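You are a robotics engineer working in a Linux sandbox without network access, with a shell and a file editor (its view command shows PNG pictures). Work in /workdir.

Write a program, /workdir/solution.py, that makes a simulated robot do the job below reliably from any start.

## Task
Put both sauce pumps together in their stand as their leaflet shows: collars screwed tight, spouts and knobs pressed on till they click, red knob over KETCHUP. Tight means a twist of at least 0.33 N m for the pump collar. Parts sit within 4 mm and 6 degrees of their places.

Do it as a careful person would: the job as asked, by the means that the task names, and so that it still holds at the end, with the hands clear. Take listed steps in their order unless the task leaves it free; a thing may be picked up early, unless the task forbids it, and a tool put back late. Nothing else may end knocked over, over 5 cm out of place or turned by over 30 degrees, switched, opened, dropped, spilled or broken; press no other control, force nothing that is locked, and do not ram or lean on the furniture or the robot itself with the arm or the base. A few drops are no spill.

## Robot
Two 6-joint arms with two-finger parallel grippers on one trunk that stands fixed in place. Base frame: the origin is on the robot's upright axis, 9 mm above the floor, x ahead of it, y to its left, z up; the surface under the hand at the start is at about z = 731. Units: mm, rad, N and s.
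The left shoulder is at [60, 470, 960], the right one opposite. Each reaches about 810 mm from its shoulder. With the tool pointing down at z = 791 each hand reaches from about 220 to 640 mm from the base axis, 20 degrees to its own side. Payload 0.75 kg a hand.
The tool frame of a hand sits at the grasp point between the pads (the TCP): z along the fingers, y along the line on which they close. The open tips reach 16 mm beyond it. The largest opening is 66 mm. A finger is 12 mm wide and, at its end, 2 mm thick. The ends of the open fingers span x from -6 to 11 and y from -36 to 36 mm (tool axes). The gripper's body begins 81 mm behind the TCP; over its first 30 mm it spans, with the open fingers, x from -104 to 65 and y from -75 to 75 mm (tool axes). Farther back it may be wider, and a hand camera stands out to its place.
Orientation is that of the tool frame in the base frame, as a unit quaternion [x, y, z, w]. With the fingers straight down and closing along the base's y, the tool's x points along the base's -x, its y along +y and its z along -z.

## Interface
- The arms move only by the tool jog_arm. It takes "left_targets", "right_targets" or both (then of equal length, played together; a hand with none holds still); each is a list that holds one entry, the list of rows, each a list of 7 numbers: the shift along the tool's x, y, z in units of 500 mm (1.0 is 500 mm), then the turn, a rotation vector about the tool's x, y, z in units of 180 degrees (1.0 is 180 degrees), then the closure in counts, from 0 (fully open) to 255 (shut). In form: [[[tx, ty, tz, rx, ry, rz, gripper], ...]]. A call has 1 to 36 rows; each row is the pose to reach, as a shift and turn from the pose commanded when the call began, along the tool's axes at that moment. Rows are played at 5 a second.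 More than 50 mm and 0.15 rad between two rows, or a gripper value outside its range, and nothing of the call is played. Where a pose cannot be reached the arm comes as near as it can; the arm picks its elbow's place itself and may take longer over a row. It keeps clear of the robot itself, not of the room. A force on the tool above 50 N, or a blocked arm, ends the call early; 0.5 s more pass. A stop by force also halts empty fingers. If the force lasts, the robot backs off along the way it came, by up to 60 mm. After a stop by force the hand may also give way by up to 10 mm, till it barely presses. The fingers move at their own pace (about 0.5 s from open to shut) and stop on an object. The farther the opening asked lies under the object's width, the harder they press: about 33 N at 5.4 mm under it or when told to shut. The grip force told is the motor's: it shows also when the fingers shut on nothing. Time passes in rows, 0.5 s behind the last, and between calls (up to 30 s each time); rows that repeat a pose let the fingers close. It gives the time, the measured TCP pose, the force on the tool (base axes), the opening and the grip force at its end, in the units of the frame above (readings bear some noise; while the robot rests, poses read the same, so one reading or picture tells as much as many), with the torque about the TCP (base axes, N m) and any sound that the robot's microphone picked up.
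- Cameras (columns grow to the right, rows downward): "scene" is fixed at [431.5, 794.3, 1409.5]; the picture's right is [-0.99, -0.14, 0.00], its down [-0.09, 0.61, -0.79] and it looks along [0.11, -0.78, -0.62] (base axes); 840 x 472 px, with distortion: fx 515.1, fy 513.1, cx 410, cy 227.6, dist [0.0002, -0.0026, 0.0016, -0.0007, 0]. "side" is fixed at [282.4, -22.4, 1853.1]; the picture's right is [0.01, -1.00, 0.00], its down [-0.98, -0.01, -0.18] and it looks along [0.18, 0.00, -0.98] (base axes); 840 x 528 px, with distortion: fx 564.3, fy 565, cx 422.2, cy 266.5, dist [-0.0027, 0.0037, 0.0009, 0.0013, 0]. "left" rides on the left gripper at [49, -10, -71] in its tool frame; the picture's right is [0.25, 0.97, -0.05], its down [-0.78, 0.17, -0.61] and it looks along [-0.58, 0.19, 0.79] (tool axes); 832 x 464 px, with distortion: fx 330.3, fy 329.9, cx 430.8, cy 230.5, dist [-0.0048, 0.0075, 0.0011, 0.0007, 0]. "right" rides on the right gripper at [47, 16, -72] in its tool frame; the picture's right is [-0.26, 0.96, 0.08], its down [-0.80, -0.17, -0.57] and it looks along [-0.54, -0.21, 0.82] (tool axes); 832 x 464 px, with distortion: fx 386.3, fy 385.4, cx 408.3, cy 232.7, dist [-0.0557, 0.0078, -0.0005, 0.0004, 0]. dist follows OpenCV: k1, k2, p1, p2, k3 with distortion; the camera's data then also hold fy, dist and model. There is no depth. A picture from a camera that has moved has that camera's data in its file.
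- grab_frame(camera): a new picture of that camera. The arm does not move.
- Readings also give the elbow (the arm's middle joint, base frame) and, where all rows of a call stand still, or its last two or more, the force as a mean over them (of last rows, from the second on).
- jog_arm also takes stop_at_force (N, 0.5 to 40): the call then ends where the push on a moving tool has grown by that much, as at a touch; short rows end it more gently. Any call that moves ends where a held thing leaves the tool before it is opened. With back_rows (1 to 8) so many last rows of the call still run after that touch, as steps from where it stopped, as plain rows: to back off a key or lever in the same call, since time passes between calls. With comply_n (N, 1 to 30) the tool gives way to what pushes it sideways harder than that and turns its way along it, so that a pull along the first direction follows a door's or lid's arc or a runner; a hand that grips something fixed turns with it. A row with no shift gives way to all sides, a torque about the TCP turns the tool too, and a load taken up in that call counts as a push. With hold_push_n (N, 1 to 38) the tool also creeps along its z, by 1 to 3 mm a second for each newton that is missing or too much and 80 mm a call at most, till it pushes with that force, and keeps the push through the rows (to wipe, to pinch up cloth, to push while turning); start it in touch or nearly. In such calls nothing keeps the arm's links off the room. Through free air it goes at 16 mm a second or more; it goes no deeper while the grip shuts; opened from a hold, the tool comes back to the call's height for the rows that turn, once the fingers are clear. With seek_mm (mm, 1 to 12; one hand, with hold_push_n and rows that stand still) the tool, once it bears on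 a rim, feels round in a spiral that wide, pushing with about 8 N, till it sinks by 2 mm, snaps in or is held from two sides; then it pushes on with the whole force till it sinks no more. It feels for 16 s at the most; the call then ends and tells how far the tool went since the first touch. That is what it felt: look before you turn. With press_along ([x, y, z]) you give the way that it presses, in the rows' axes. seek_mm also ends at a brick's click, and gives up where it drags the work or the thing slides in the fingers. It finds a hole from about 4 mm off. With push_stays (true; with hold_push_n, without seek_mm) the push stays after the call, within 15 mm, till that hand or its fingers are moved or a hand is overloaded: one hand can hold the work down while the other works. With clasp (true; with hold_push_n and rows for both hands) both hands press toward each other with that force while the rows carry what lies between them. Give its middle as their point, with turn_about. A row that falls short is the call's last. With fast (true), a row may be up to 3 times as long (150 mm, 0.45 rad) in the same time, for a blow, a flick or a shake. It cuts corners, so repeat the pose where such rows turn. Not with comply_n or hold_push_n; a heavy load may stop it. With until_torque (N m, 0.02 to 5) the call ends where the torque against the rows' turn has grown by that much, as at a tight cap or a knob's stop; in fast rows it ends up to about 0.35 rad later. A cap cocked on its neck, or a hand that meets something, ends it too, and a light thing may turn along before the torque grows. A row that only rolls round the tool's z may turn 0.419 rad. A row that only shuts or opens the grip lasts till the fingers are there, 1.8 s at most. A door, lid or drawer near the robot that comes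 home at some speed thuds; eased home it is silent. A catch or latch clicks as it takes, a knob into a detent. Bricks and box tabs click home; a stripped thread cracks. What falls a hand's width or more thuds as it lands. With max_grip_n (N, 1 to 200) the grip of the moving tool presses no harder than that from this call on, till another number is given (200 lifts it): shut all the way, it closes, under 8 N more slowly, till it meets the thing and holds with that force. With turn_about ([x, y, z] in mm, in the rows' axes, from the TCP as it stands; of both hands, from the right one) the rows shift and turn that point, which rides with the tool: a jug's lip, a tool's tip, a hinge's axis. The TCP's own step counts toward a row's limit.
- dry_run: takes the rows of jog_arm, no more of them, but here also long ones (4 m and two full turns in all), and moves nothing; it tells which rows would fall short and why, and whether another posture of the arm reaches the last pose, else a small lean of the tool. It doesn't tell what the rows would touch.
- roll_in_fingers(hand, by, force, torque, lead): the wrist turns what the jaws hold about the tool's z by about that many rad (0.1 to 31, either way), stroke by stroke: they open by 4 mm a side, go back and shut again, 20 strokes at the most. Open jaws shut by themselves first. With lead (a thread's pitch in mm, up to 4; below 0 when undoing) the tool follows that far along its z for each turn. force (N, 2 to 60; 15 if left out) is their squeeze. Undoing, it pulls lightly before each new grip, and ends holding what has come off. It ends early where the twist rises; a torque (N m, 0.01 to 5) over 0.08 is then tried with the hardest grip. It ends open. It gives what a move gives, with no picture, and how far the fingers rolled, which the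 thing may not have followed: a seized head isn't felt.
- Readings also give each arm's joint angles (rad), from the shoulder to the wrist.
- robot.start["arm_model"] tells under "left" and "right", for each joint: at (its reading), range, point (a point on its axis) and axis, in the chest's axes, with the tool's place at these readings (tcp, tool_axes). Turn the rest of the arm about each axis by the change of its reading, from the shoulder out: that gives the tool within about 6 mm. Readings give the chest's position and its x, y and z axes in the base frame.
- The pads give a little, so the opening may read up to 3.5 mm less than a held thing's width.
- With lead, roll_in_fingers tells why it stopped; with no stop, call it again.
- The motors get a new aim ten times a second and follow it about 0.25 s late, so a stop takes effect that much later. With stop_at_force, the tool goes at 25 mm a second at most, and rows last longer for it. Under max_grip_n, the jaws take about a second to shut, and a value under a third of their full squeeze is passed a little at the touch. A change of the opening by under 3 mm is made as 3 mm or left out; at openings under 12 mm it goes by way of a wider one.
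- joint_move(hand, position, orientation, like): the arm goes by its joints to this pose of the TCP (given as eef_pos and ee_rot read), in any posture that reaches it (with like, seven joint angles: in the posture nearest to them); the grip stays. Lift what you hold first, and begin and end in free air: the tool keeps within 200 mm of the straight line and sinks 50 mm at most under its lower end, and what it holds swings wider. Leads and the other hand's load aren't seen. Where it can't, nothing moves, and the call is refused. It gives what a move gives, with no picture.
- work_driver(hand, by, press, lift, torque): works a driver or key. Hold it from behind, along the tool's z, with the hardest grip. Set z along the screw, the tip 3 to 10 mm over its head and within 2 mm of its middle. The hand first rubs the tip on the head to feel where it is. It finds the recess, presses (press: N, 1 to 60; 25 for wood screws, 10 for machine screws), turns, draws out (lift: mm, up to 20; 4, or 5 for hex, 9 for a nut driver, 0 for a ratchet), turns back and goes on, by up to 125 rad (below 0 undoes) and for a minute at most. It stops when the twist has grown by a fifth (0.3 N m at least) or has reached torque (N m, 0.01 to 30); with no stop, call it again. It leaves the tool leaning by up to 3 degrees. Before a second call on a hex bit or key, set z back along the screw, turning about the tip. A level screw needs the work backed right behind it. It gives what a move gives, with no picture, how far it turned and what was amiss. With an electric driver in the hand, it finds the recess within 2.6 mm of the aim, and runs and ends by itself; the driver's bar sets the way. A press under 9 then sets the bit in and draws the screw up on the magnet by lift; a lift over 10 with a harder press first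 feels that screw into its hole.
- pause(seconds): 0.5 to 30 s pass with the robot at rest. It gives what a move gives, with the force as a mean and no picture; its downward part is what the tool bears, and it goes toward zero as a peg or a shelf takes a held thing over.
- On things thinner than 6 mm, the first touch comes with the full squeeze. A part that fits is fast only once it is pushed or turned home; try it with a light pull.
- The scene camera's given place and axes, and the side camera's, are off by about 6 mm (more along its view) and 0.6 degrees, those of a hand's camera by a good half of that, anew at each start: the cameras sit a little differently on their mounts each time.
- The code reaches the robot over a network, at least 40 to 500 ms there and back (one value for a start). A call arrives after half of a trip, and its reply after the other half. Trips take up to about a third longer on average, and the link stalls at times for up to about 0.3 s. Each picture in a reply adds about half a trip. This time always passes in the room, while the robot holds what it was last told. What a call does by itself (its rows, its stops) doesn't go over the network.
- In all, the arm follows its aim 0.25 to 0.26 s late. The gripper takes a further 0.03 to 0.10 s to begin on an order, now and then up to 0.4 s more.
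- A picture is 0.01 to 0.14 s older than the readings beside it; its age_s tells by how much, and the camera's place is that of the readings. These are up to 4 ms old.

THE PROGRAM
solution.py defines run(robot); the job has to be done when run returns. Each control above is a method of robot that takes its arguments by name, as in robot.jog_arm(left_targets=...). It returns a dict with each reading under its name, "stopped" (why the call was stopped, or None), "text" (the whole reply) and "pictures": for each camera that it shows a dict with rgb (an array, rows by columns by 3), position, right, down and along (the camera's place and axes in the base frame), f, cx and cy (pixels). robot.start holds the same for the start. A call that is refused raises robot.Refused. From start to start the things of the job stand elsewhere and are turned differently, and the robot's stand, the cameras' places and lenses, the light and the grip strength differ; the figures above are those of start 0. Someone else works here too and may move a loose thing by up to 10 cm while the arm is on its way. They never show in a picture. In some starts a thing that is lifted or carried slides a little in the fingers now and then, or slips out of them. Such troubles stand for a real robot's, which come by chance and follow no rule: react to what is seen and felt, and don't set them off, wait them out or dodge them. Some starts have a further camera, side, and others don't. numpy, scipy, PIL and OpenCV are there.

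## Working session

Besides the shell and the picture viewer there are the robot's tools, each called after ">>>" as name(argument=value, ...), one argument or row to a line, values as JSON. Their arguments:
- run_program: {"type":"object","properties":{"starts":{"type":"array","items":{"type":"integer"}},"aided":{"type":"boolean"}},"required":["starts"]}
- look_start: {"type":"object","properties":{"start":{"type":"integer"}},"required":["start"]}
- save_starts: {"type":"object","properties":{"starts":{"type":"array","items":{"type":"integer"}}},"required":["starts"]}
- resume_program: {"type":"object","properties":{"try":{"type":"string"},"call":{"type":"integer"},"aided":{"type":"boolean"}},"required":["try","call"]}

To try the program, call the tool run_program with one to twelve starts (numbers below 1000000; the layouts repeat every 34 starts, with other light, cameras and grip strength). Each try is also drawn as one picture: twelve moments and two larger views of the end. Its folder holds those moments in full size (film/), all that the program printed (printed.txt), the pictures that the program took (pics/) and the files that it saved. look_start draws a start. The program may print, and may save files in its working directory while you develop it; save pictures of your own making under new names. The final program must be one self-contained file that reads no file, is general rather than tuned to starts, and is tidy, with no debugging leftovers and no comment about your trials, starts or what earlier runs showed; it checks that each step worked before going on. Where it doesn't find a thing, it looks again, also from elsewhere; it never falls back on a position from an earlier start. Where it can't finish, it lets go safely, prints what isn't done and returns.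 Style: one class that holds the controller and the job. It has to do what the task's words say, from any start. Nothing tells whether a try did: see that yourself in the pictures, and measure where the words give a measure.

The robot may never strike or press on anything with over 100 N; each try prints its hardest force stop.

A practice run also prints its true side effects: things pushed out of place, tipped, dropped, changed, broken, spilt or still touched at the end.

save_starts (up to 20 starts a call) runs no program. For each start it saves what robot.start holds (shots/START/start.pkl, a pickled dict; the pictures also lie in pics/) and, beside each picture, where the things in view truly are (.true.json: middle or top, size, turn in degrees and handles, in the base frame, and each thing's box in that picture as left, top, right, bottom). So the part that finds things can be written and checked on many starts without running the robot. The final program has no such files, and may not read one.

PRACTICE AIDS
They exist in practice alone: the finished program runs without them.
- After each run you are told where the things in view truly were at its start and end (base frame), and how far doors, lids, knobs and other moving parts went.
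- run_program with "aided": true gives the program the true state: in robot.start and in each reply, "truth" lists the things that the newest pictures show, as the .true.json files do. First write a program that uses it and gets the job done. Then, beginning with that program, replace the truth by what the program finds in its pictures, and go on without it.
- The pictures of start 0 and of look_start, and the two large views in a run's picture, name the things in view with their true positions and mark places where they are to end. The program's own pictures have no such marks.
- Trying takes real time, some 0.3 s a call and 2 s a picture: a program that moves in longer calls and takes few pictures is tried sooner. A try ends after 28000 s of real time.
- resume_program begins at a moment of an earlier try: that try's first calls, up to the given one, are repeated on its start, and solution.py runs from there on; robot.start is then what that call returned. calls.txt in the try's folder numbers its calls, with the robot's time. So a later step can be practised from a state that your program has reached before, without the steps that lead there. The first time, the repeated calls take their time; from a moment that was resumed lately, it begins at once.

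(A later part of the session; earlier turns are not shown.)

```bash
cd /workdir && ls code tools && wc -l code/*.py
```

```text
code:
a_geom.py
b_sight.py
c_arms.py
d_parts.py
e_know.py
f_move.py
g_plan.py
h_job.py
z_end.py

tools:
__pycache__
ba.py
boot.py
bot.py
build.py
crops.py
dev.py
env.sh
ffit.py
geo.py
geom0.py
gl.py
glenv.sh
kerr.py
kin.py
label.py
leaf.py
m2.py
measure0.py
pano.py
render.py
scales.json
sheet.py
show.py
showreal.py
synth.py
tplan.py
train.py
tseg.py
tstand.py
view.py
zoom.py
  315 code/a_geom.py
   98 code/b_sight.py
   98 code/c_arms.py
  127 code/d_parts.py
  306 code/e_know.py
  200 code/f_move.py
   85 code/g_plan.py
  239 code/h_job.py
    5 code/z_end.py
 1473 total
```

```bash
cd /workdir && cat code/a_geom.py code/b_sight.py code/c_arms.py code/d_parts.py
```

```text
"""Puts two sauce pumps together in their stand with a two-armed robot.

A small convolutional net names the piece of a part that each pixel shows. Meshes of the parts are fitted to
these maps, which gives the poses of the parts, of what is in the hands and of the hands themselves.
Lengths are in mm, angles in rad, and poses are 4 x 4 matrices.
"""
import base64
import io
import itertools
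import lzma
from types import SimpleNamespace as Record

import cv2
import numpy as np
from scipy.spatial.transform import Rotation

# ---------------------------------------------------------------------------------------------------- poses

X, Y, Z = np.eye(3)
DEG = np.pi / 180


def norm(v):
    return np.linalg.norm(v, axis=-1)


def unit(v):
    return np.asarray(v, float) / (norm(v)[..., None] + 1e-12)


def turn(vector):
    """Rotation matrices from rotation vectors."""
    vector = np.array(vector, float)
    return Rotation.from_rotvec(vector.reshape(-1, 3)).as_matrix().reshape(vector.shape + (3,))


def turn_vector(R):
    """Rotation vectors from rotation matrices or poses."""
    return Rotation.from_matrix(R[..., :3, :3].reshape(-1, 3, 3).copy()).as_rotvec().reshape(R.shape[:-2] + (3,))


def skew(v):
    return np.array([[0, -v[2], v[1]], [v[2], 0, -v[0]], [-v[1], v[0], 0]])


def about(axis, angle):
    """Rotation matrices about a unit axis."""
    K, angle = skew(axis), np.asarray(angle, float)[..., None, None]
    return np.eye(3) + np.sin(angle) * K + (1 - np.cos(angle)) * (K @ K)


def angle_between(a, b):
    return np.arccos(np.clip((unit(a) * unit(b)).sum(-1), -1, 1))


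def aligning(a, b):
    """The shortest rotation that takes direction a to direction b."""
    return turn(unit(np.cross(a, b) + 1e-7 * Y) * angle_between(a, b))


def pose(R=np.eye(3), at=(0, 0, 0)):
    T = np.zeros(np.broadcast_shapes(np.shape(R)[:-2], np.shape(at)[:-1]) + (4, 4))
    T[..., :3, :3], T[..., :3, 3], T[..., 3, 3] = R, at, 1
    return T


def inverse(T):
    R = np.swapaxes(T[..., :3, :3], -1, -2)
    return pose(R, -(R @ T[..., :3, 3:])[..., 0])


def apply(T, points):
    """Points taken through a pose or a stack of poses."""
    points = np.asarray(points, float)
    moved = points @ np.swapaxes(T[..., :3, :3], -1, -2)
    return moved + (T[..., None, :3, 3] if points.ndim > 1 else T[..., :3, 3])


def shifted(T, by):
    return pose(at=by) @ T


def swung(T, R, pivot):
    return pose(R, pivot - R @ pivot) @ T


def scaled(T, scale):
    return T * [scale, scale, scale, 1]


def stretched(T, scale):
    return pose(T[..., :3, :3], T[..., :3, 3] * scale)


def nudged(T, step):
    """The pose turned about its own origin by step[:3] and shifted by step[3:]."""
    return pose(turn(step[..., :3]) @ T[..., :3, :3], T[..., :3, 3] + step[..., 3:])


def gap(A, B):
    """The step that nudges A to B."""
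    R = B[..., :3, :3] @ np.swapaxes(A[..., :3, :3], -1, -2)
    return np.concatenate([turn_vector(R), B[..., :3, 3] - A[..., :3, 3]], -1)


def span(A, B, lever=200):
    """How far apart two poses are, with the turn counted at a lever."""
    step = gap(A, B)
    return np.maximum(lever * norm(step[..., :3]), norm(step[..., 3:]))


def heading(T):
    """The turn about z that comes nearest to a rotation."""
    return np.arctan2(T[..., 1, 0] - T[..., 0, 1], T[..., 0, 0] + T[..., 1, 1])


# --------------------------------------------------------------------------------------------------- shapes

LABELS = ("room mat holder robot rim wall well tray ketchup mustard pan pan_in grate grate_side jar jar_in lid "
          "lid_under neck neck_in socket socket_in barrel flange bore ball spring spring_end rod piston collar "
          "collar_top collar_in knob knob_top stem tube hub plug").split()
L = Record(**{name: number for number, name in enumerate(LABELS)})


def loft(rings, labels):
    """Vertices, faces and face labels of the skin over a row of closed rings."""
    rings = np.asarray(rings, float)
    count, n, _ = rings.shape
    a = np.arange((count - 1) * n)
    b = a - a % n + (a + 1) % n
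    faces = np.r_[np.c_[a, b, b + n], np.c_[a, b + n, a + n]]
    return rings.reshape(-1, 3), faces, np.tile(np.repeat(np.broadcast_to(labels, count - 1), n), 2)


def lathe(profile, labels, at=(0, 0), half=(0, 0), n=28):
    """A profile of (radius, z) swept round a rectangle of the given half sizes; radius None is its middle."""
    angle = (np.arange(n) + .5) * 2 * np.pi / n
    out = np.c_[np.cos(angle), np.sin(angle)] / (np.cos(np.pi / n) if half[0] else np.sinc(1 / n) ** 2)
    rings = [np.c_[(0 * out if r is None else np.sign(out) * half + out * r) + at, np.full(n, z)] for r, z in profile]
    return loft(rings, labels)


def box(x0, x1, y0, y1, z0, z1, labels):
    return lathe([(None, z0), (0, z0), (0, z1), (None, z1)], labels, ((x0 + x1) / 2, (y0 + y1) / 2),
                 ((x1 - x0) / 2, (y1 - y0) / 2), 4)


def pipe(path, radius, label, n=14):
    """A closed pipe along a path of (x, z)."""
    path = np.insert(np.array(path, float), 1, 0, axis=1)
    along = unit(np.diff(path, axis=0))
    across = np.cross(Y, unit(np.r_[along[:1], along[1:] + along[:-1], along[-1:]]))
    angle = np.arange(n)[:, None] * 2 * np.pi / n
    rings = path[:, None] + radius * (across[:, None] * np.cos(angle) + Y * np.sin(angle))
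    return loft(np.r_[0 * rings[:1] + path[0], rings, 0 * rings[:1] + path[-1]], label)


def mesh(*pieces):
    """Joins pieces and lists the edges that may show as an outline or as a border between two labels."""
    sizes = [len(piece[0]) for piece in pieces]
    starts = np.cumsum([0] + sizes[:-1])
    V = np.concatenate([piece[0] for piece in pieces])
    _, first, same = np.unique(np.c_[V.round(3), np.repeat(starts, sizes)], True, True, axis=0)
    F = first[same.ravel()][np.concatenate([piece[1] + start for piece, start in zip(pieces, starts)])]
    N = np.cross(V[F[:, 1]] - V[F[:, 0]], V[F[:, 2]] - V[F[:, 0]])
    real = norm(N) > 1e-6
    F, N, labels = F[real], unit(N[real]), np.concatenate([piece[2] for piece in pieces])[real]
    ends = np.sort(np.r_[F[:, :2], F[:, 1:], F[:, ::2]], axis=1)
    key = ends @ [len(V), 1]
    one, other = np.unique(key, True)[1], len(key) - 1 - np.unique(key[::-1], True)[1]
    E = np.c_[ends[one], one % len(F), other % len(F)]
    border = (labels[E[:, 2]] != labels[E[:, 3]]) | (one == other)
    keep = border | ((N[E[:, 2]] * N[E[:, 3]]).sum(1) < .99999)
    middle = (V.min(0) + V.max(0)) / 2
    return Record(V=V, F=F, N=N, D=(N * V[F[:, 0]]).sum(1), labels=labels, E=E[keep], border=border[keep],
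                  middle=middle, radius=norm(V - middle).max())


def stand_pieces():
    def ring(x, y0, y1, z):
        return [(x, max(y0, y1), z), (-x, max(y0, y1), z), (-x, min(y0, y1), z), (x, min(y0, y1), z)]

    pieces = [lathe([(0, 6), (0, 84.2)], L.wall, half=(59.4, 111.8), n=4), box(-124.6, 59.4, -111.8, 111.8, 0, 6, L.wall),
              lathe([(0, 6), (0, 10.8), (-2.9, 10.8), (-2.9, 6.1), (None, 6.1)], [L.wall] * 2 + [L.tray] * 2,
                    (TRAY_X, 0), (31.6, 107), 4)]
    for side, label in ((1, L.ketchup), (-1, L.mustard)):
        y = side * BAY_Y
        rings = [ring(59.4, 0, side * 111.8, 84.2), ring(52.3, y - 47.2, y + 47.2, 84.2),
                 ring(52.3, y - 47.2, y + 47.2, 6.1), ring(0, y, y, 6.1)]
        pieces += [loft(rings, [L.rim, L.well, L.well]), box(-59.9, -59.4, y - 40.1, y + 40.1, 45.5, 75.9, label)]
    return pieces


def finger_pieces():
    """The finger on the tool's +y side, with its pad at y = 0."""
    def ring(points, y):
        x, z = np.array(points).T
        y = np.interp(z, [-64, -39.5, 16.7], y)
        return np.c_[x, y, z + .109 * y]

    edge = [(-1.8, 16.7), (8.3, 16.7), (18.9, -38.8), (25.5, -45.7), (26.5, -47.6), (29.3, -54.9), (28.3, -59.9),
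            (23.1, -63.8), (-19, -61.7), (-25.1, -58.4), (-27.8, -52.2), (-25.3, -46.8), (-21.9, -39.8)]
    window = [(1.8, -1.4), (1.9, -1.4), (10.1, -43.6), (14.5, -48.2), (18.3, -52.3), (18.9, -53.2), (18.8, -54.7),
              (17.6, -55.9), (-18, -55.5), (-19.1, -55.3), (-18.4, -54.4), (-16.5, -49.7), (-13.7, -44.3)]
    pad, back = [8.9, 5.65, .16], [24.6, 24.65, 1.15]
    rings = [ring(window, back), ring(window, pad), ring(edge, pad), ring(edge, back), ring(window, back)]
    return [loft(rings, L.robot), box(-19.5, 19, 8.1, 25.7, -75.3, -61, L.robot)]


def holder_pieces(x, y, outer, inner, height):
    return [lathe([(outer, 0), (outer, height), (inner, height), (inner, 0)], L.holder, (x, y), n=20)]


TRAY_X, BAY_Y, NECK_X, SOCKET_X = -93.2, 54, 18.1, -29.9
HOLDERS = [(x, side * y, outer, inner, height) for side in (1, -1) for x, y, outer, inner, height in (
    (-19.7, 175.2, 18, 15, 24), (-19.7, 240.3, 14.4, 11.5, 13.6), (-19.7, 305.3, 6.7, 0, 13.6),
    (-11.6, 375.5, 11, 5.7, 13.9), (-81.8, 325.4, 7.3, 4.7, 5))]
PIECES = {
    "mat": [lathe([(0, -8.2), (0, -1.5), (-1.5, 0), (None, 0)], L.mat, (-19.9, 0), (159.9, 410.2), 4)],
    "stand": stand_pieces(),
    **{f"holder{number}": holder_pieces(*holder) for number, holder in enumerate(HOLDERS)},
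    "pan": [lathe([(None, 0), (3.5, 0), (4.5, 1), (5, 13.4), (4.4, 14), (2.2, 14), (2, 3), (None, 3)],
                  [L.pan] * 5 + [L.pan_in] * 2, half=(21.5, 95), n=16)],
    "grate": [box(-21.5, 21.5, -94.5, 94.5, 13.5, 16, [L.grate_side, L.grate_side, L.grate]),
              box(-21.5, -19, -94.5, 94.5, 0, 13.5, L.grate_side), box(19, 21.5, -94.5, 94.5, 0, 13.5, L.grate_side)],
    "jar": [lathe([(None, 0), (5.6, 0), (6.6, 1), (7, 91.4), (6.4, 92), (4.6, 92), (4.2, 3), (None, 3)],
                  [L.jar] * 5 + [L.jar_in] * 2, half=(43, 38), n=20)],
    "lid": [box(-52, 52, -47, 47, 6, 8.1, [L.lid_under, L.lid, L.lid]),
            lathe([(-2, 6), (-2, 0), (0, 0), (0, 6)], L.lid_under, half=(45.5, 40.5), n=4),
            lathe([(18, 8.1), (18, 12.8), (18.9, 13.8), (18.9, 22.5), (18.2, 24.6), (14.3, 24.6), (14.3, 8.2),
                   (None, 8.2)], [L.neck] * 5 + [L.neck_in] * 2, (NECK_X, 0)),
            lathe([(10.4, 8.1), (10.4, 22.5), (6, 22.5), (6, 8.2), (None, 8.2)], [L.socket] * 2 + [L.socket_in] * 2,
                  (SOCKET_X, 0), n=20)],
    "barrel": [lathe([(None, 0), (11.5, 0), (13.7, 3), (13.7, 85), (17.5, 85), (17.5, 95), (12, 95), (12, 6), (None, 6)],
                     [L.barrel] * 3 + [L.flange] * 3 + [L.bore] * 2)],
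    "ball": [lathe([(8.06 * np.sin(a), 8 - 8.06 * np.cos(a)) for a in np.linspace(0, np.pi, 11)], L.ball, n=20)],
    "spring": [lathe([(None, .5), (9.7, .5), (9.7, 49.5), (None, 49.5)], [L.spring_end, L.spring, L.spring_end], n=20)],
    "plunger": [lathe([(None, 0), (7.8, 0), (10.3, 2.5), (10.3, 13), (5.9, 13), (5.9, 71.5), (4.5, 73), (None, 73)],
                      [L.piston] * 4 + [L.rod] * 3, n=20)],
    "collar": [lathe([(20.5, 0), (23.9, 0), (24.4, 3), (24.4, 23), (22.1, 26.5), (6.8, 26.5), (6.8, 23), (20.5, 23),
                      (20.5, 0)], [L.collar] * 4 + [L.collar_top] + [L.collar_in] * 3)],
    "knob": [lathe([(None, 0), (13.9, 0), (13.9, 14), (21, 15), (21, 27), (18.1, 30), (None, 30)],
                   [L.stem] * 2 + [L.knob] * 2 + [L.knob_top] * 2)],
    "spout": [lathe([(None, 0), (3.5, 0), (4.6, 1.5), (4.6, 14.3), (8.5, 14.3), (8.5, 33), (None, 33)],
                    [L.plug] * 3 + [L.hub] * 3, n=20),
              pipe([(0, 33), (0, 42.3), (-.6, 46.7), (-2.5, 49.8), (-5.7, 51.7), (-10, 52.3), (-50.6, 52.3), (-55, 51.6),
                    (-58.5, 49.6), (-60.9, 46.4), (-62.2, 42), (-63.4, 33.7)], 4.65, L.tube)],
    "finger": finger_pieces(),
    "leaflets": [box(0, 2, -470, 470, 0, 305, L.room)],
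}
MESHES = {name: mesh(*pieces) for name, pieces in PIECES.items()}
FIXED = ["stand", "mat"] + [f"holder{number}" for number in range(len(HOLDERS))]


def facing(shape, M):
    return shape.N @ np.linalg.solve(M[:3, :3], -M[:3, 3]) > shape.D


def cast(items, rays):
    """Depth, label and item number of what each ray (x, y, 1) hits first; an item is (mesh, pose in the camera)."""
    depth, label, owner = np.full(len(rays), 1e4), np.zeros(len(rays), int), np.full(len(rays), -1)
    directions, rays = unit(rays), rays.astype("f")
    for number, (shape, M) in enumerate(items):
        middle = apply(M, shape.middle)
        outside = middle @ middle - shape.radius ** 2 * 1.1
        near = np.flatnonzero(directions @ middle > (np.sqrt(outside) if outside > 0 else -1e9))
        if not len(near):
            continue
        front = facing(shape, M)
        if not front.any():
            continue
        corners = apply(M, shape.V)[shape.F[front]]
        planes = np.cross(corners, corners[:, [1, 2, 0]])
        planes = (planes / ((planes[:, 0] * corners[:, 2]).sum(1)[:, None, None] - 1e-9)).astype("f")
        a, b, c = (rays[near] @ planes[:, k].T for k in range(3))
        closeness = (a + b + c) * (np.minimum(np.minimum(a, b), c) >= 0)
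        face = closeness.argmax(1)
        distance = 1 / np.maximum(closeness[np.arange(len(near)), face], 1e-5)
        hit = distance < depth[near]
        depth[near[hit]], label[near[hit]], owner[near[hit]] = distance[hit], shape.labels[front][face[hit]], number
    return depth, label, owner


def outline(items, focal, spacing=5, which=None):
    """Visible points on the borders between labels, every few pixels, with the labels inside and outside."""
    found = [np.zeros((0, 6))]
    for number in range(len(items)) if which is None else which:
        shape, M = items[number]
        a, b = facing(shape, M)[shape.E[:, 2:].T]
        A, B = apply(M, shape.V)[shape.E[(a != b) | (a & shape.border), :2].T]
        ahead = np.maximum(A[:, 2], B[:, 2]) > 15
        if not ahead.any():
            continue
        A, B = A[ahead], B[ahead]
        cut = A + (B - A) * (15 - A[:, 2:]) / (B[:, 2:] - A[:, 2:] + 1e-9)
        A, B = np.where(A[:, 2:] < 15, cut, A), np.where(B[:, 2:] < 15, cut, B)
        run = B[:, :2] / B[:, 2:] - A[:, :2] / A[:, 2:]
        ends = np.r_[0, np.cumsum(norm(run) + 1e-9)]
        step = np.clip(ends[-1] / 60, 1.5 / focal, spacing / focal)
        marks = np.arange(step / 2, ends[-1], step)
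        i = np.searchsorted(ends, marks) - 1
        t = ((marks - ends[i]) / np.diff(ends)[i])[:, None]
        P = A[i] + (B[i] - A[i]) * t * A[i, 2:] / (t * A[i, 2:] + (1 - t) * B[i, 2:])
        rows = np.c_[P, unit(run)[i, ::-1] * [1, -1], np.full(len(i), number)]
        found.append(rows[(np.abs(P[:, :2] / P[:, 2:]) * focal < (450, 290)).all(1)])
    found = np.concatenate(found)
    P, normal, item = found[:, :3], found[:, 3:5], found[:, 5].astype(int)
    rays, aside = P / P[:, 2:], np.c_[normal, 0 * item] * .8 / focal
    depth, label, owner = (values.reshape(2, -1) for values in cast(items, np.r_[rays - aside, rays + aside]))
    seen = (depth.max(0) > P[:, 2] * (1 - 2.8 / focal)) & (owner == item).any(0) & (label[0] != label[1])
    flip = owner[0] != item
    normal, label = np.where(flip[:, None], -normal, normal), np.where(flip, label[::-1], label)
    return Record(P=P[seen], normal=normal[seen], item=item[seen], inside=label[0, seen], outside=label[1, seen])
< truncated lines 314-376 >
...b, focal, cx, cy = np.ascontiguousarray(picture["rgb"], "u1"), picture["f"], picture["cx"], picture["cy"]
    real, ideal = (np.array([[focal, 0, cx], [0, fy, cy], [0, 0, 1]]) for fy in (picture.get("fy", focal), focal))
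    distortion = np.array(picture.get("dist", np.zeros(5)), float)
    maps = cv2.initUndistortRectifyMap(real, distortion, None, ideal, rgb.shape[1::-1], cv2.CV_32FC1)
    rgb = cv2.remap(rgb, *maps, cv2.INTER_CUBIC, borderMode=cv2.BORDER_REPLICATE)
    quarters = round(np.arctan2(picture["right"][2], -picture["down"][2]) / (90 * DEG))
    labels = np.rot90(segment(net, np.rot90(rgb, quarters)), -quarters)
    labels = np.pad(np.where(labels == L.mustard, L.ketchup, labels)[3:-3, 3:-3], 3, constant_values=BEYOND)
    return Record(rgb=rgb, labels=labels, focal=focal, centre=np.array([cx, cy]), camera=None)


def labels_at(view, points):
    """The labels at points (x, y) of the plane one unit before the camera."""
    column, row = np.moveaxis((points * view.focal + view.centre + .5).astype(int), -1, 0)
    return view.labels[row.clip(0, view.labels.shape[0] - 1), column.clip(0, view.labels.shape[1] - 1)]


def rays_through(view, rows, columns):
    return np.c_[(np.c_[columns, rows] - view.centre) / view.focal, np.ones(len(rows))]


def edge_offsets(view, edge, reach):
    """By how many pixels the borders in a view lie outside an outline, and how far each can be trusted."""
    steps, each = reach[:, None] * np.linspace(-1, 1, 42), np.arange(len(reach))
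    points = (edge.P[:, :2] / edge.P[:, 2:])[:, None] + edge.normal[:, None] * steps[..., None] / view.focal
    found = labels_at(view, points)
    beyond = labels_at(view, points[:, 1:] + edge.normal[:, None] * 1.5 / view.focal)
    inside = found == edge.inside[:, None]
    expected = (found[:, 1:] == edge.outside[:, None]) | (beyond == edge.outside[:, None])
    likely = expected | (np.maximum(beyond, found[:, 1:]) <= L.holder) & (edge.inside[:, None] > L.holder)
    middles = (steps[:, 1:] + steps[:, :-1]) / 2
    doubt = np.where(inside[:, :-1] & ~inside[:, 1:] & likely, np.abs(middles) + ~expected * reach[:, None] / 2, np.inf)
    best = doubt.argmin(1)
    trust = np.isfinite(doubt[each, best]) * np.where(expected[each, best], 1, .4)
    hidden = (found[:, 14:28] == BEYOND) | (found[:, 14:28] == L.robot) & (edge.inside[:, None] != L.robot)
    return middles[each, best], trust, hidden.any(1)


# ------------------------------------------------------------------------------------------------- the arms

HANDS = ("left", "right")
SIDE = {"left": 1, "right": -1}
UPPER_ARM, FOREARM, HAND, WIDE_OPEN = np.array([60., 0, 300]), 300, 199.7, 66
JOINT_LOW, JOINT_HIGH = np.array([-3, -1.78, .07, -3, -1.8, -3]), np.array([3, 1.19, 3, 3, 2.15, 3])
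TIPS = np.array([3.2, 0, 16.7])
STIFFNESS = np.array([45, 265, 227, 25, 60, 12]) * 1000.
MIRROR = np.diag([1., -1, 1, 1])
DOWN = np.diag([-1., 1, -1])


def links(shoulder, q):
    """Poses of the upper arm, the forearm, the rolled forearm and the tool at joint angles q (..., 6)."""
    upper = pose(about(Z, q[..., 0]) @ about(Y, q[..., 1]), shoulder)
    fore = upper @ pose(about(Y, q[..., 2] - np.pi / 2), UPPER_ARM)
    rolled = fore @ pose(about(X, q[..., 3]), FOREARM * X)
    tool = rolled @ pose(about(Y, q[..., 4]) @ about(X, q[..., 5])) @ pose(about(Y, np.pi / 2), HAND * X)
    return upper, fore, rolled, tool


def joints(shoulder, T, near=np.zeros(6)):
    """Joint angles for tool poses, and the angle by which they keep off their limits (below 0: out of reach)."""
    wrist = T[..., :3, 3] - HAND * T[..., :3, 2] - shoulder
    upper, lean = norm(UPPER_ARM), np.arctan2(UPPER_ARM[0], UPPER_ARM[2])
    stretch = (norm(wrist) ** 2 - upper ** 2 - FOREARM ** 2) / (2 * upper * FOREARM)
    bend = np.arccos(np.clip(stretch, -1, .99))
    swing = np.arctan2(wrist[..., 1], wrist[..., 0])
    pitch = (np.arctan2(norm(wrist[..., :2]), wrist[..., 2]) - lean
             - np.arctan2(FOREARM * np.sin(bend), upper + FOREARM * np.cos(bend)))
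    M = about(Y, np.pi / 2 - pitch - bend - lean) @ about(Z, -swing) @ T[..., :3, :3] @ about(Y, -np.pi / 2)
    one, other = (np.stack([swing, pitch, bend + lean, np.arctan2(sign * M[..., 1, 0], -sign * M[..., 2, 0]),
                            sign * np.arccos(np.clip(M[..., 0, 0], -1, 1)),
                            np.arctan2(sign * M[..., 0, 1], sign * M[..., 0, 2])], -1) for sign in (1, -1))
    q = np.where((norm(one - near) < norm(other - near))[..., None], one, other)
    return q, np.minimum(np.minimum(q - JOINT_LOW, JOINT_HIGH - q).min(-1), 3 * (.975 - stretch))


def joint_twists(shoulder, q):
    """Each joint's axis and the speed that it gives to the point at the origin, as columns."""
    upper, fore, rolled, tool = links(shoulder, q)
    axes = np.array([Z, upper[:3, 1], upper[:3, 1], fore[:3, 0], rolled[:3, 1], tool[:3, 2]])
    return np.r_[axes.T, np.cross([shoulder, shoulder, fore[:3, 3]] + [rolled[:3, 3]] * 3, axes).T]


def sag_and_play(q):
    """How far the joints hang beyond their aim by their weight, and how far friction holds them back."""
    upper, fore, rolled, tool = links(np.zeros(3), q)
    hand = .08 * tool[..., :3, 2]
    forearm = hand + .452 * fore[..., :3, 0]
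    whole = forearm + .00261 * fore[..., :3, 3]
    load = np.stack([9.81 * (np.cross(Z, lever) * axis).sum(-1) for lever, axis in (
        (whole, Z), (whole, upper[..., :3, 1]), (forearm, upper[..., :3, 1]), (hand, fore[..., :3, 0]),
        (hand, rolled[..., :3, 1]), (hand, Z))], -1)
    return ((load * [0, .123, .11, 1.2, .5, 0] + [0, .1, 0, 0, 0, 0]) * DEG,
            (np.abs(load) * [0, .06, 0, 0, 0, 0] + [.24, .15, .37, .12, .1, .12]) * DEG)


def joint_line(stops, step=.025):
    """Joint angles every few steps on straight lines through some stops."""
    stops = np.array(stops)
    way = np.r_[0, np.cumsum(norm(np.diff(stops, axis=0) * [1, 1, .7, .35, .35, .25]) + 1e-9)]
    marks = np.linspace(0, way[-1], int(way[-1] / step) + 2)
    return np.transpose([np.interp(marks, way, angles) for angles in stops.T])


def tool_axes(azimuth, tilt, bank=0):
    """The tool leaning from straight down toward an azimuth, with the camera on its near side."""
    return about(Z, azimuth) @ about(X, bank) @ about(Y, -np.asarray(tilt, float)) @ DOWN


def balls_in(x0, x1, y0, y1, z0, z1, radius):
    """Balls (x, y, z, radius) that fill a box, with a little to spare."""
    rows = [np.linspace(a + radius, b - radius, max(round((b - a) / radius / 1.5), 1))
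            for a, b in ((x0, x1), (y0, y1), (z0, z1))]
    return [(*centre, radius * 1.15 + 3) for centre in itertools.product(*rows)]


def finger_balls():
    found, levels = [], [-64, -50, -39.5, 16.7]
    for z in (16.7, 14, 11, 7.5, 3.5, -1, -6, -12, -19, -27, -36, -46, -56, -66):
        spare = max(10 - z, 0) / 25
        x0, x1 = np.interp(z, levels, [-24, -27, -21.9, -1.8]), np.interp(z, levels, [26, 28, 19, 8.3])
        faces = np.interp(z, levels, [8.9, 7, 5.65, .16]), np.interp(z, levels, [24.6, 24.6, 24.6, 1.15])
        found += [(x, y, z + .109 * y, spare) for x in np.linspace(x0, x1, 3) for y in faces[z > 12:]]
    return np.array(found)


FINGER_BALLS = finger_balls()
PALM_BALLS = np.array(balls_in(-27, 27, -75, 75, -108, -80, 14) + balls_in(-104, -24, -23, 23, -145, -100, 20)
                      + balls_in(-30, 30, -32, 32, -230, -108, 27) + balls_in(27, 65, -24, 24, -111, -72, 10))


def hand_balls(opening):
    finger = FINGER_BALLS + [0, opening / 2, 0, 0]
    return np.r_[finger, finger @ MIRROR, PALM_BALLS]


# ------------------------------------------------------------------------------------------------ the parts

TABLE_Z, ROUND = -8.2, 24


def solid(z0, z1, outer=0, inner=-9999, at=(0, 0), half=(0, 0)):
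    """What lies between two heights and between two distances from a rectangle."""
    return Record(at=np.array([*at, (z0 + z1) / 2], "f"), half=np.array([*half, (z1 - z0) / 2], "f"),
                  inner=inner, outer=outer)


def distance_to(body, points):
    def corner(a, b):
        return np.hypot(np.maximum(a, 0), np.maximum(b, 0)) + np.minimum(np.maximum(a, b), 0)

    x, y, z = (np.abs(points[..., k] - body.at[k]) - body.half[k] for k in range(3))
    radius = corner(x, y)
    return corner(np.maximum(radius - body.outer, body.inner - radius), z)


SOLIDS = {
    "stand": [solid(0, 84.2, half=(59.4, 111.8)), solid(0, 10.8, 0, -2.9, (TRAY_X, 0), (31.6, 107)),
              solid(0, 6, at=(-32.6, 0), half=(92, 111.8))]
             + [solid(0, height, outer, at=(x, y)) for x, y, outer, _, height in HOLDERS],
    "mat": [solid(-99, -1.5, at=(-19.9, 0), half=(159.9, 410.2)), solid(-999, TABLE_Z - 1.5, half=(999, 999))],
    "leaflets": [solid(0, 315, at=(95, 0), half=(105, 480))],
    "platform": [solid(0, 838, half=(205, 720))],
    "pan": [solid(0, 14, 5, 2.1, half=(21.5, 95)), solid(0, 3, 4, half=(21.5, 95))],
    "grate": [solid(0, 5, half=(21.5, 94.5))] + [solid(0, 16, at=(x, 0), half=(1.2, 94.5)) for x in (-20.3, 20.3)],
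    "jar": [solid(0, 92, 7, 4.4, half=(43, 38)), solid(0, 3, 6, half=(43, 38))],
    "lid": [solid(0, 8.1, half=(52, 47)), solid(8, 24.6, 18.9, at=(NECK_X, 0)), solid(8, 22.5, 10.4, at=(SOCKET_X, 0))],
    "barrel": [solid(0, 85, 13.7), solid(85, 95, 17.5, 12)],
    "ball": [solid(0, 16, 7.5)],
    "spring": [solid(0, 50, 10)],
    "plunger": [solid(0, 13, 10.3), solid(13, 73, 5.9)],
    "collar": [solid(0, 26.5, 24.4)],
    "knob": [solid(0, 15, 13.9), solid(15, 30, 21)],
    "spout": [solid(14.3, 33, 8.5), solid(0, 52, 4.65), solid(47.6, 57, 4.65, at=(-30, 0), half=(26, 0)),
              solid(33.7, 50, 4.65, at=(-62, 0))],
}


def grips(point, width, azimuths=(0,), tilts=range(-170, 181, 10), banks=(0,), beyond=8, lowest=-99, cost=0, play=9):
    """Grips that pinch a part at a point, with the tips so far beyond it but not under a lowest height.

    Each is (pose of the tips in the part, width, opening on the way there, cost); the angles are in degrees.
    """
    found = []
    for azimuth, tilt, bank in itertools.product(azimuths, tilts, banks):
        T = pose(tool_axes(azimuth * DEG, tilt * DEG, bank * DEG), point) @ pose(at=beyond * Z)
        rise = max(lowest - T[2, 3] + 5 * abs(T[2, 0]), 0)
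        for extra, more in ((play, 0), (.6 * play, .8))[:1 + (play > 6)]:
            found.append((shifted(T, rise * Z), width, min(width + 2 * extra, WIDE_OPEN), cost + more))
    return found


def part_kind(name, host, seat, mouth, drop, turns, ups, holds):
    """What is known of a kind of part.

    It belongs at a seat in its host. On the way down it first meets the assembly at the height of its mouth
    above that seat, and it is let go at the height of its drop. It looks the same so many times in a turn about
    z, and it can rest with any of the ups pointing up.
    """
    shape, random = MESHES[name], np.random.default_rng(0)
    likes = pose(about(Z, np.arange(turns) * 2 * np.pi / turns))
    flips = {"ball": np.arange(0, 71, 10), "spring": np.array([0, 180])}.get(name, np.zeros(1))
    likes = (likes[:, None] @ swung(np.eye(4), about(Y, -flips * DEG), shape.middle)).reshape(-1, 4, 4)
    rests = [pose(R, -(R @ shape.middle) * [1, 1, 0] - (shape.V @ R[2]).min() * Z)
             for R in (aligning(np.array(up, float), Z) for up in ups)]
    corners = shape.V[shape.F]
    area = norm(np.cross(corners[:, 1] - corners[:, 0], corners[:, 2] - corners[:, 0]))
    share = area / np.bincount(shape.labels, area)[shape.labels] ** .7
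    face = np.searchsorted(np.cumsum(share), (np.arange(96) + .5) / 96 * share.sum())
    dots = (corners[face] * random.dirichlet([1, 1, 1], 96)[..., None]).sum(1)
    cloud = (corners[:, None] * random.dirichlet([.4] * 3, (len(corners), 24))[..., None]).sum(2).reshape(-1, 3)
    cloud = cloud[np.unique((cloud / (3 + shape.radius / 6)).round(), True, axis=0)[1]]
    poses, widths, openings, costs = (np.array(column) for column in zip(*holds))
    return Record(name=name, host=host, seat=np.array(seat, float), mouth=mouth, drop=drop, turns=turns, likes=likes,
                  bays=(0,) if name in ("pan", "grate") else (1, -1), rests=np.array(rests), shape=shape,
                  labels=np.unique(shape.labels), dots=dots,
                  faces=face, cloud=cloud, grips=poses, widths=widths, openings=openings, costs=costs)


LEANS, AROUND = range(-70, 71, 5), range(0, 360, 15)
KINDS = {kind.name: kind for kind in (
    part_kind("pan", "stand", (TRAY_X, 0, 6.1), 4.7, 1, 2, [Z, -Z],
              sum((grips((-25.1, y, 10), 2.8, (90, 270), LEANS, lowest=5.5, cost=abs(y) / 15, play=5)
                   for y in (-40, -20, 0, 20, 40)), grips((0, 98.6, 10), 2.8, (0, 180), LEANS, lowest=5.5, cost=6, play=5))),
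    part_kind("grate", "pan", (0, 0, 3.1), 11, 0, 2, [Z, -Z],
              sum((grips((0, y, 14.8), 33, (0, 180), LEANS, beyond=6, cost=abs(y) / 20, play=2.3)
                   for y in (-26, 0, 26)), [])),
    part_kind("jar", "stand", (0, BAY_Y, 6.1), 78.1, 0, 2, [Z, X, Y],
              grips((48.8, 0, 87), 2.4, (90, 270), LEANS, lowest=80.5, play=6)
              + grips((0, 43.8, 87), 2.4, (0, 180), LEANS, lowest=80.5, play=6)),
    part_kind("lid", "jar", (0, 0, 86), 6, 0, 1, [Z],
              grips((NECK_X, 0, 19), 37.4, AROUND, range(-40, 61, 10), beyond=7, lowest=10.5)),
    part_kind("barrel", "lid", (NECK_X, 0, -60.4), 85, 7, ROUND, [Z, (1, 0, .046), -Z],
              grips((0, 0, 90), 35, beyond=9, lowest=81)),
    part_kind("ball", "barrel", (0, 0, 5), 93, 93, ROUND, [Z],
              grips((0, 0, 8), 16, tilts=(0,), beyond=5.5)),
    part_kind("spring", "barrel", (0, 0, 18.3), 76.7, 50, ROUND, [Z, X],
              grips((0, 0, 41), 20, beyond=7.5)),
    part_kind("plunger", "barrel", (0, 0, 68.3), 26.7, 1, ROUND, [Z, (1, 0, -.075)],
              grips((0, 0, 58), 11.8, beyond=9) + grips((0, 0, 50), 11.8, beyond=5.5, cost=1)),
    part_kind("collar", "lid", (NECK_X, 0, 11.7), 69, 6, ROUND, [Z, X, -Z],
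              grips((0, 0, 15), 48.6, beyond=8)),
    part_kind("knob", "plunger", (0, 0, 60), 13, 8, ROUND, [Z, X, -Z, (.9, 0, .43)],
              grips((0, 0, 21), 42, beyond=8)),
    part_kind("spout", "lid", (SOCKET_X, 0, 8.2), 14.3, 0, 1, [(.08, 1, 0), (.08, -1, 0), Z],
              grips((0, 0, 26), 17, AROUND, range(-90, 91, 10), beyond=6.5)),
)}


def nearest_like(kind, W, like, scale=1):
    """Of the poses in which a part looks as at W, the one that is turned most like another."""
    if kind.name == "ball":
        return shifted(like, apply(W - like, kind.shape.middle * scale))
    poses = W @ stretched(kind.likes, scale)
    W = poses[(poses[:, :3, :3] * like[:3, :3]).sum((1, 2)).argmax()]
    return W @ pose(about(Z, heading(inverse(W) @ like))) if kind.turns == ROUND else W


def backed(T, by):
    """A tool pose drawn back, half along the fingers and half upward."""
    return shifted(T, unit(Z - T[..., :3, 2]) * by)
```

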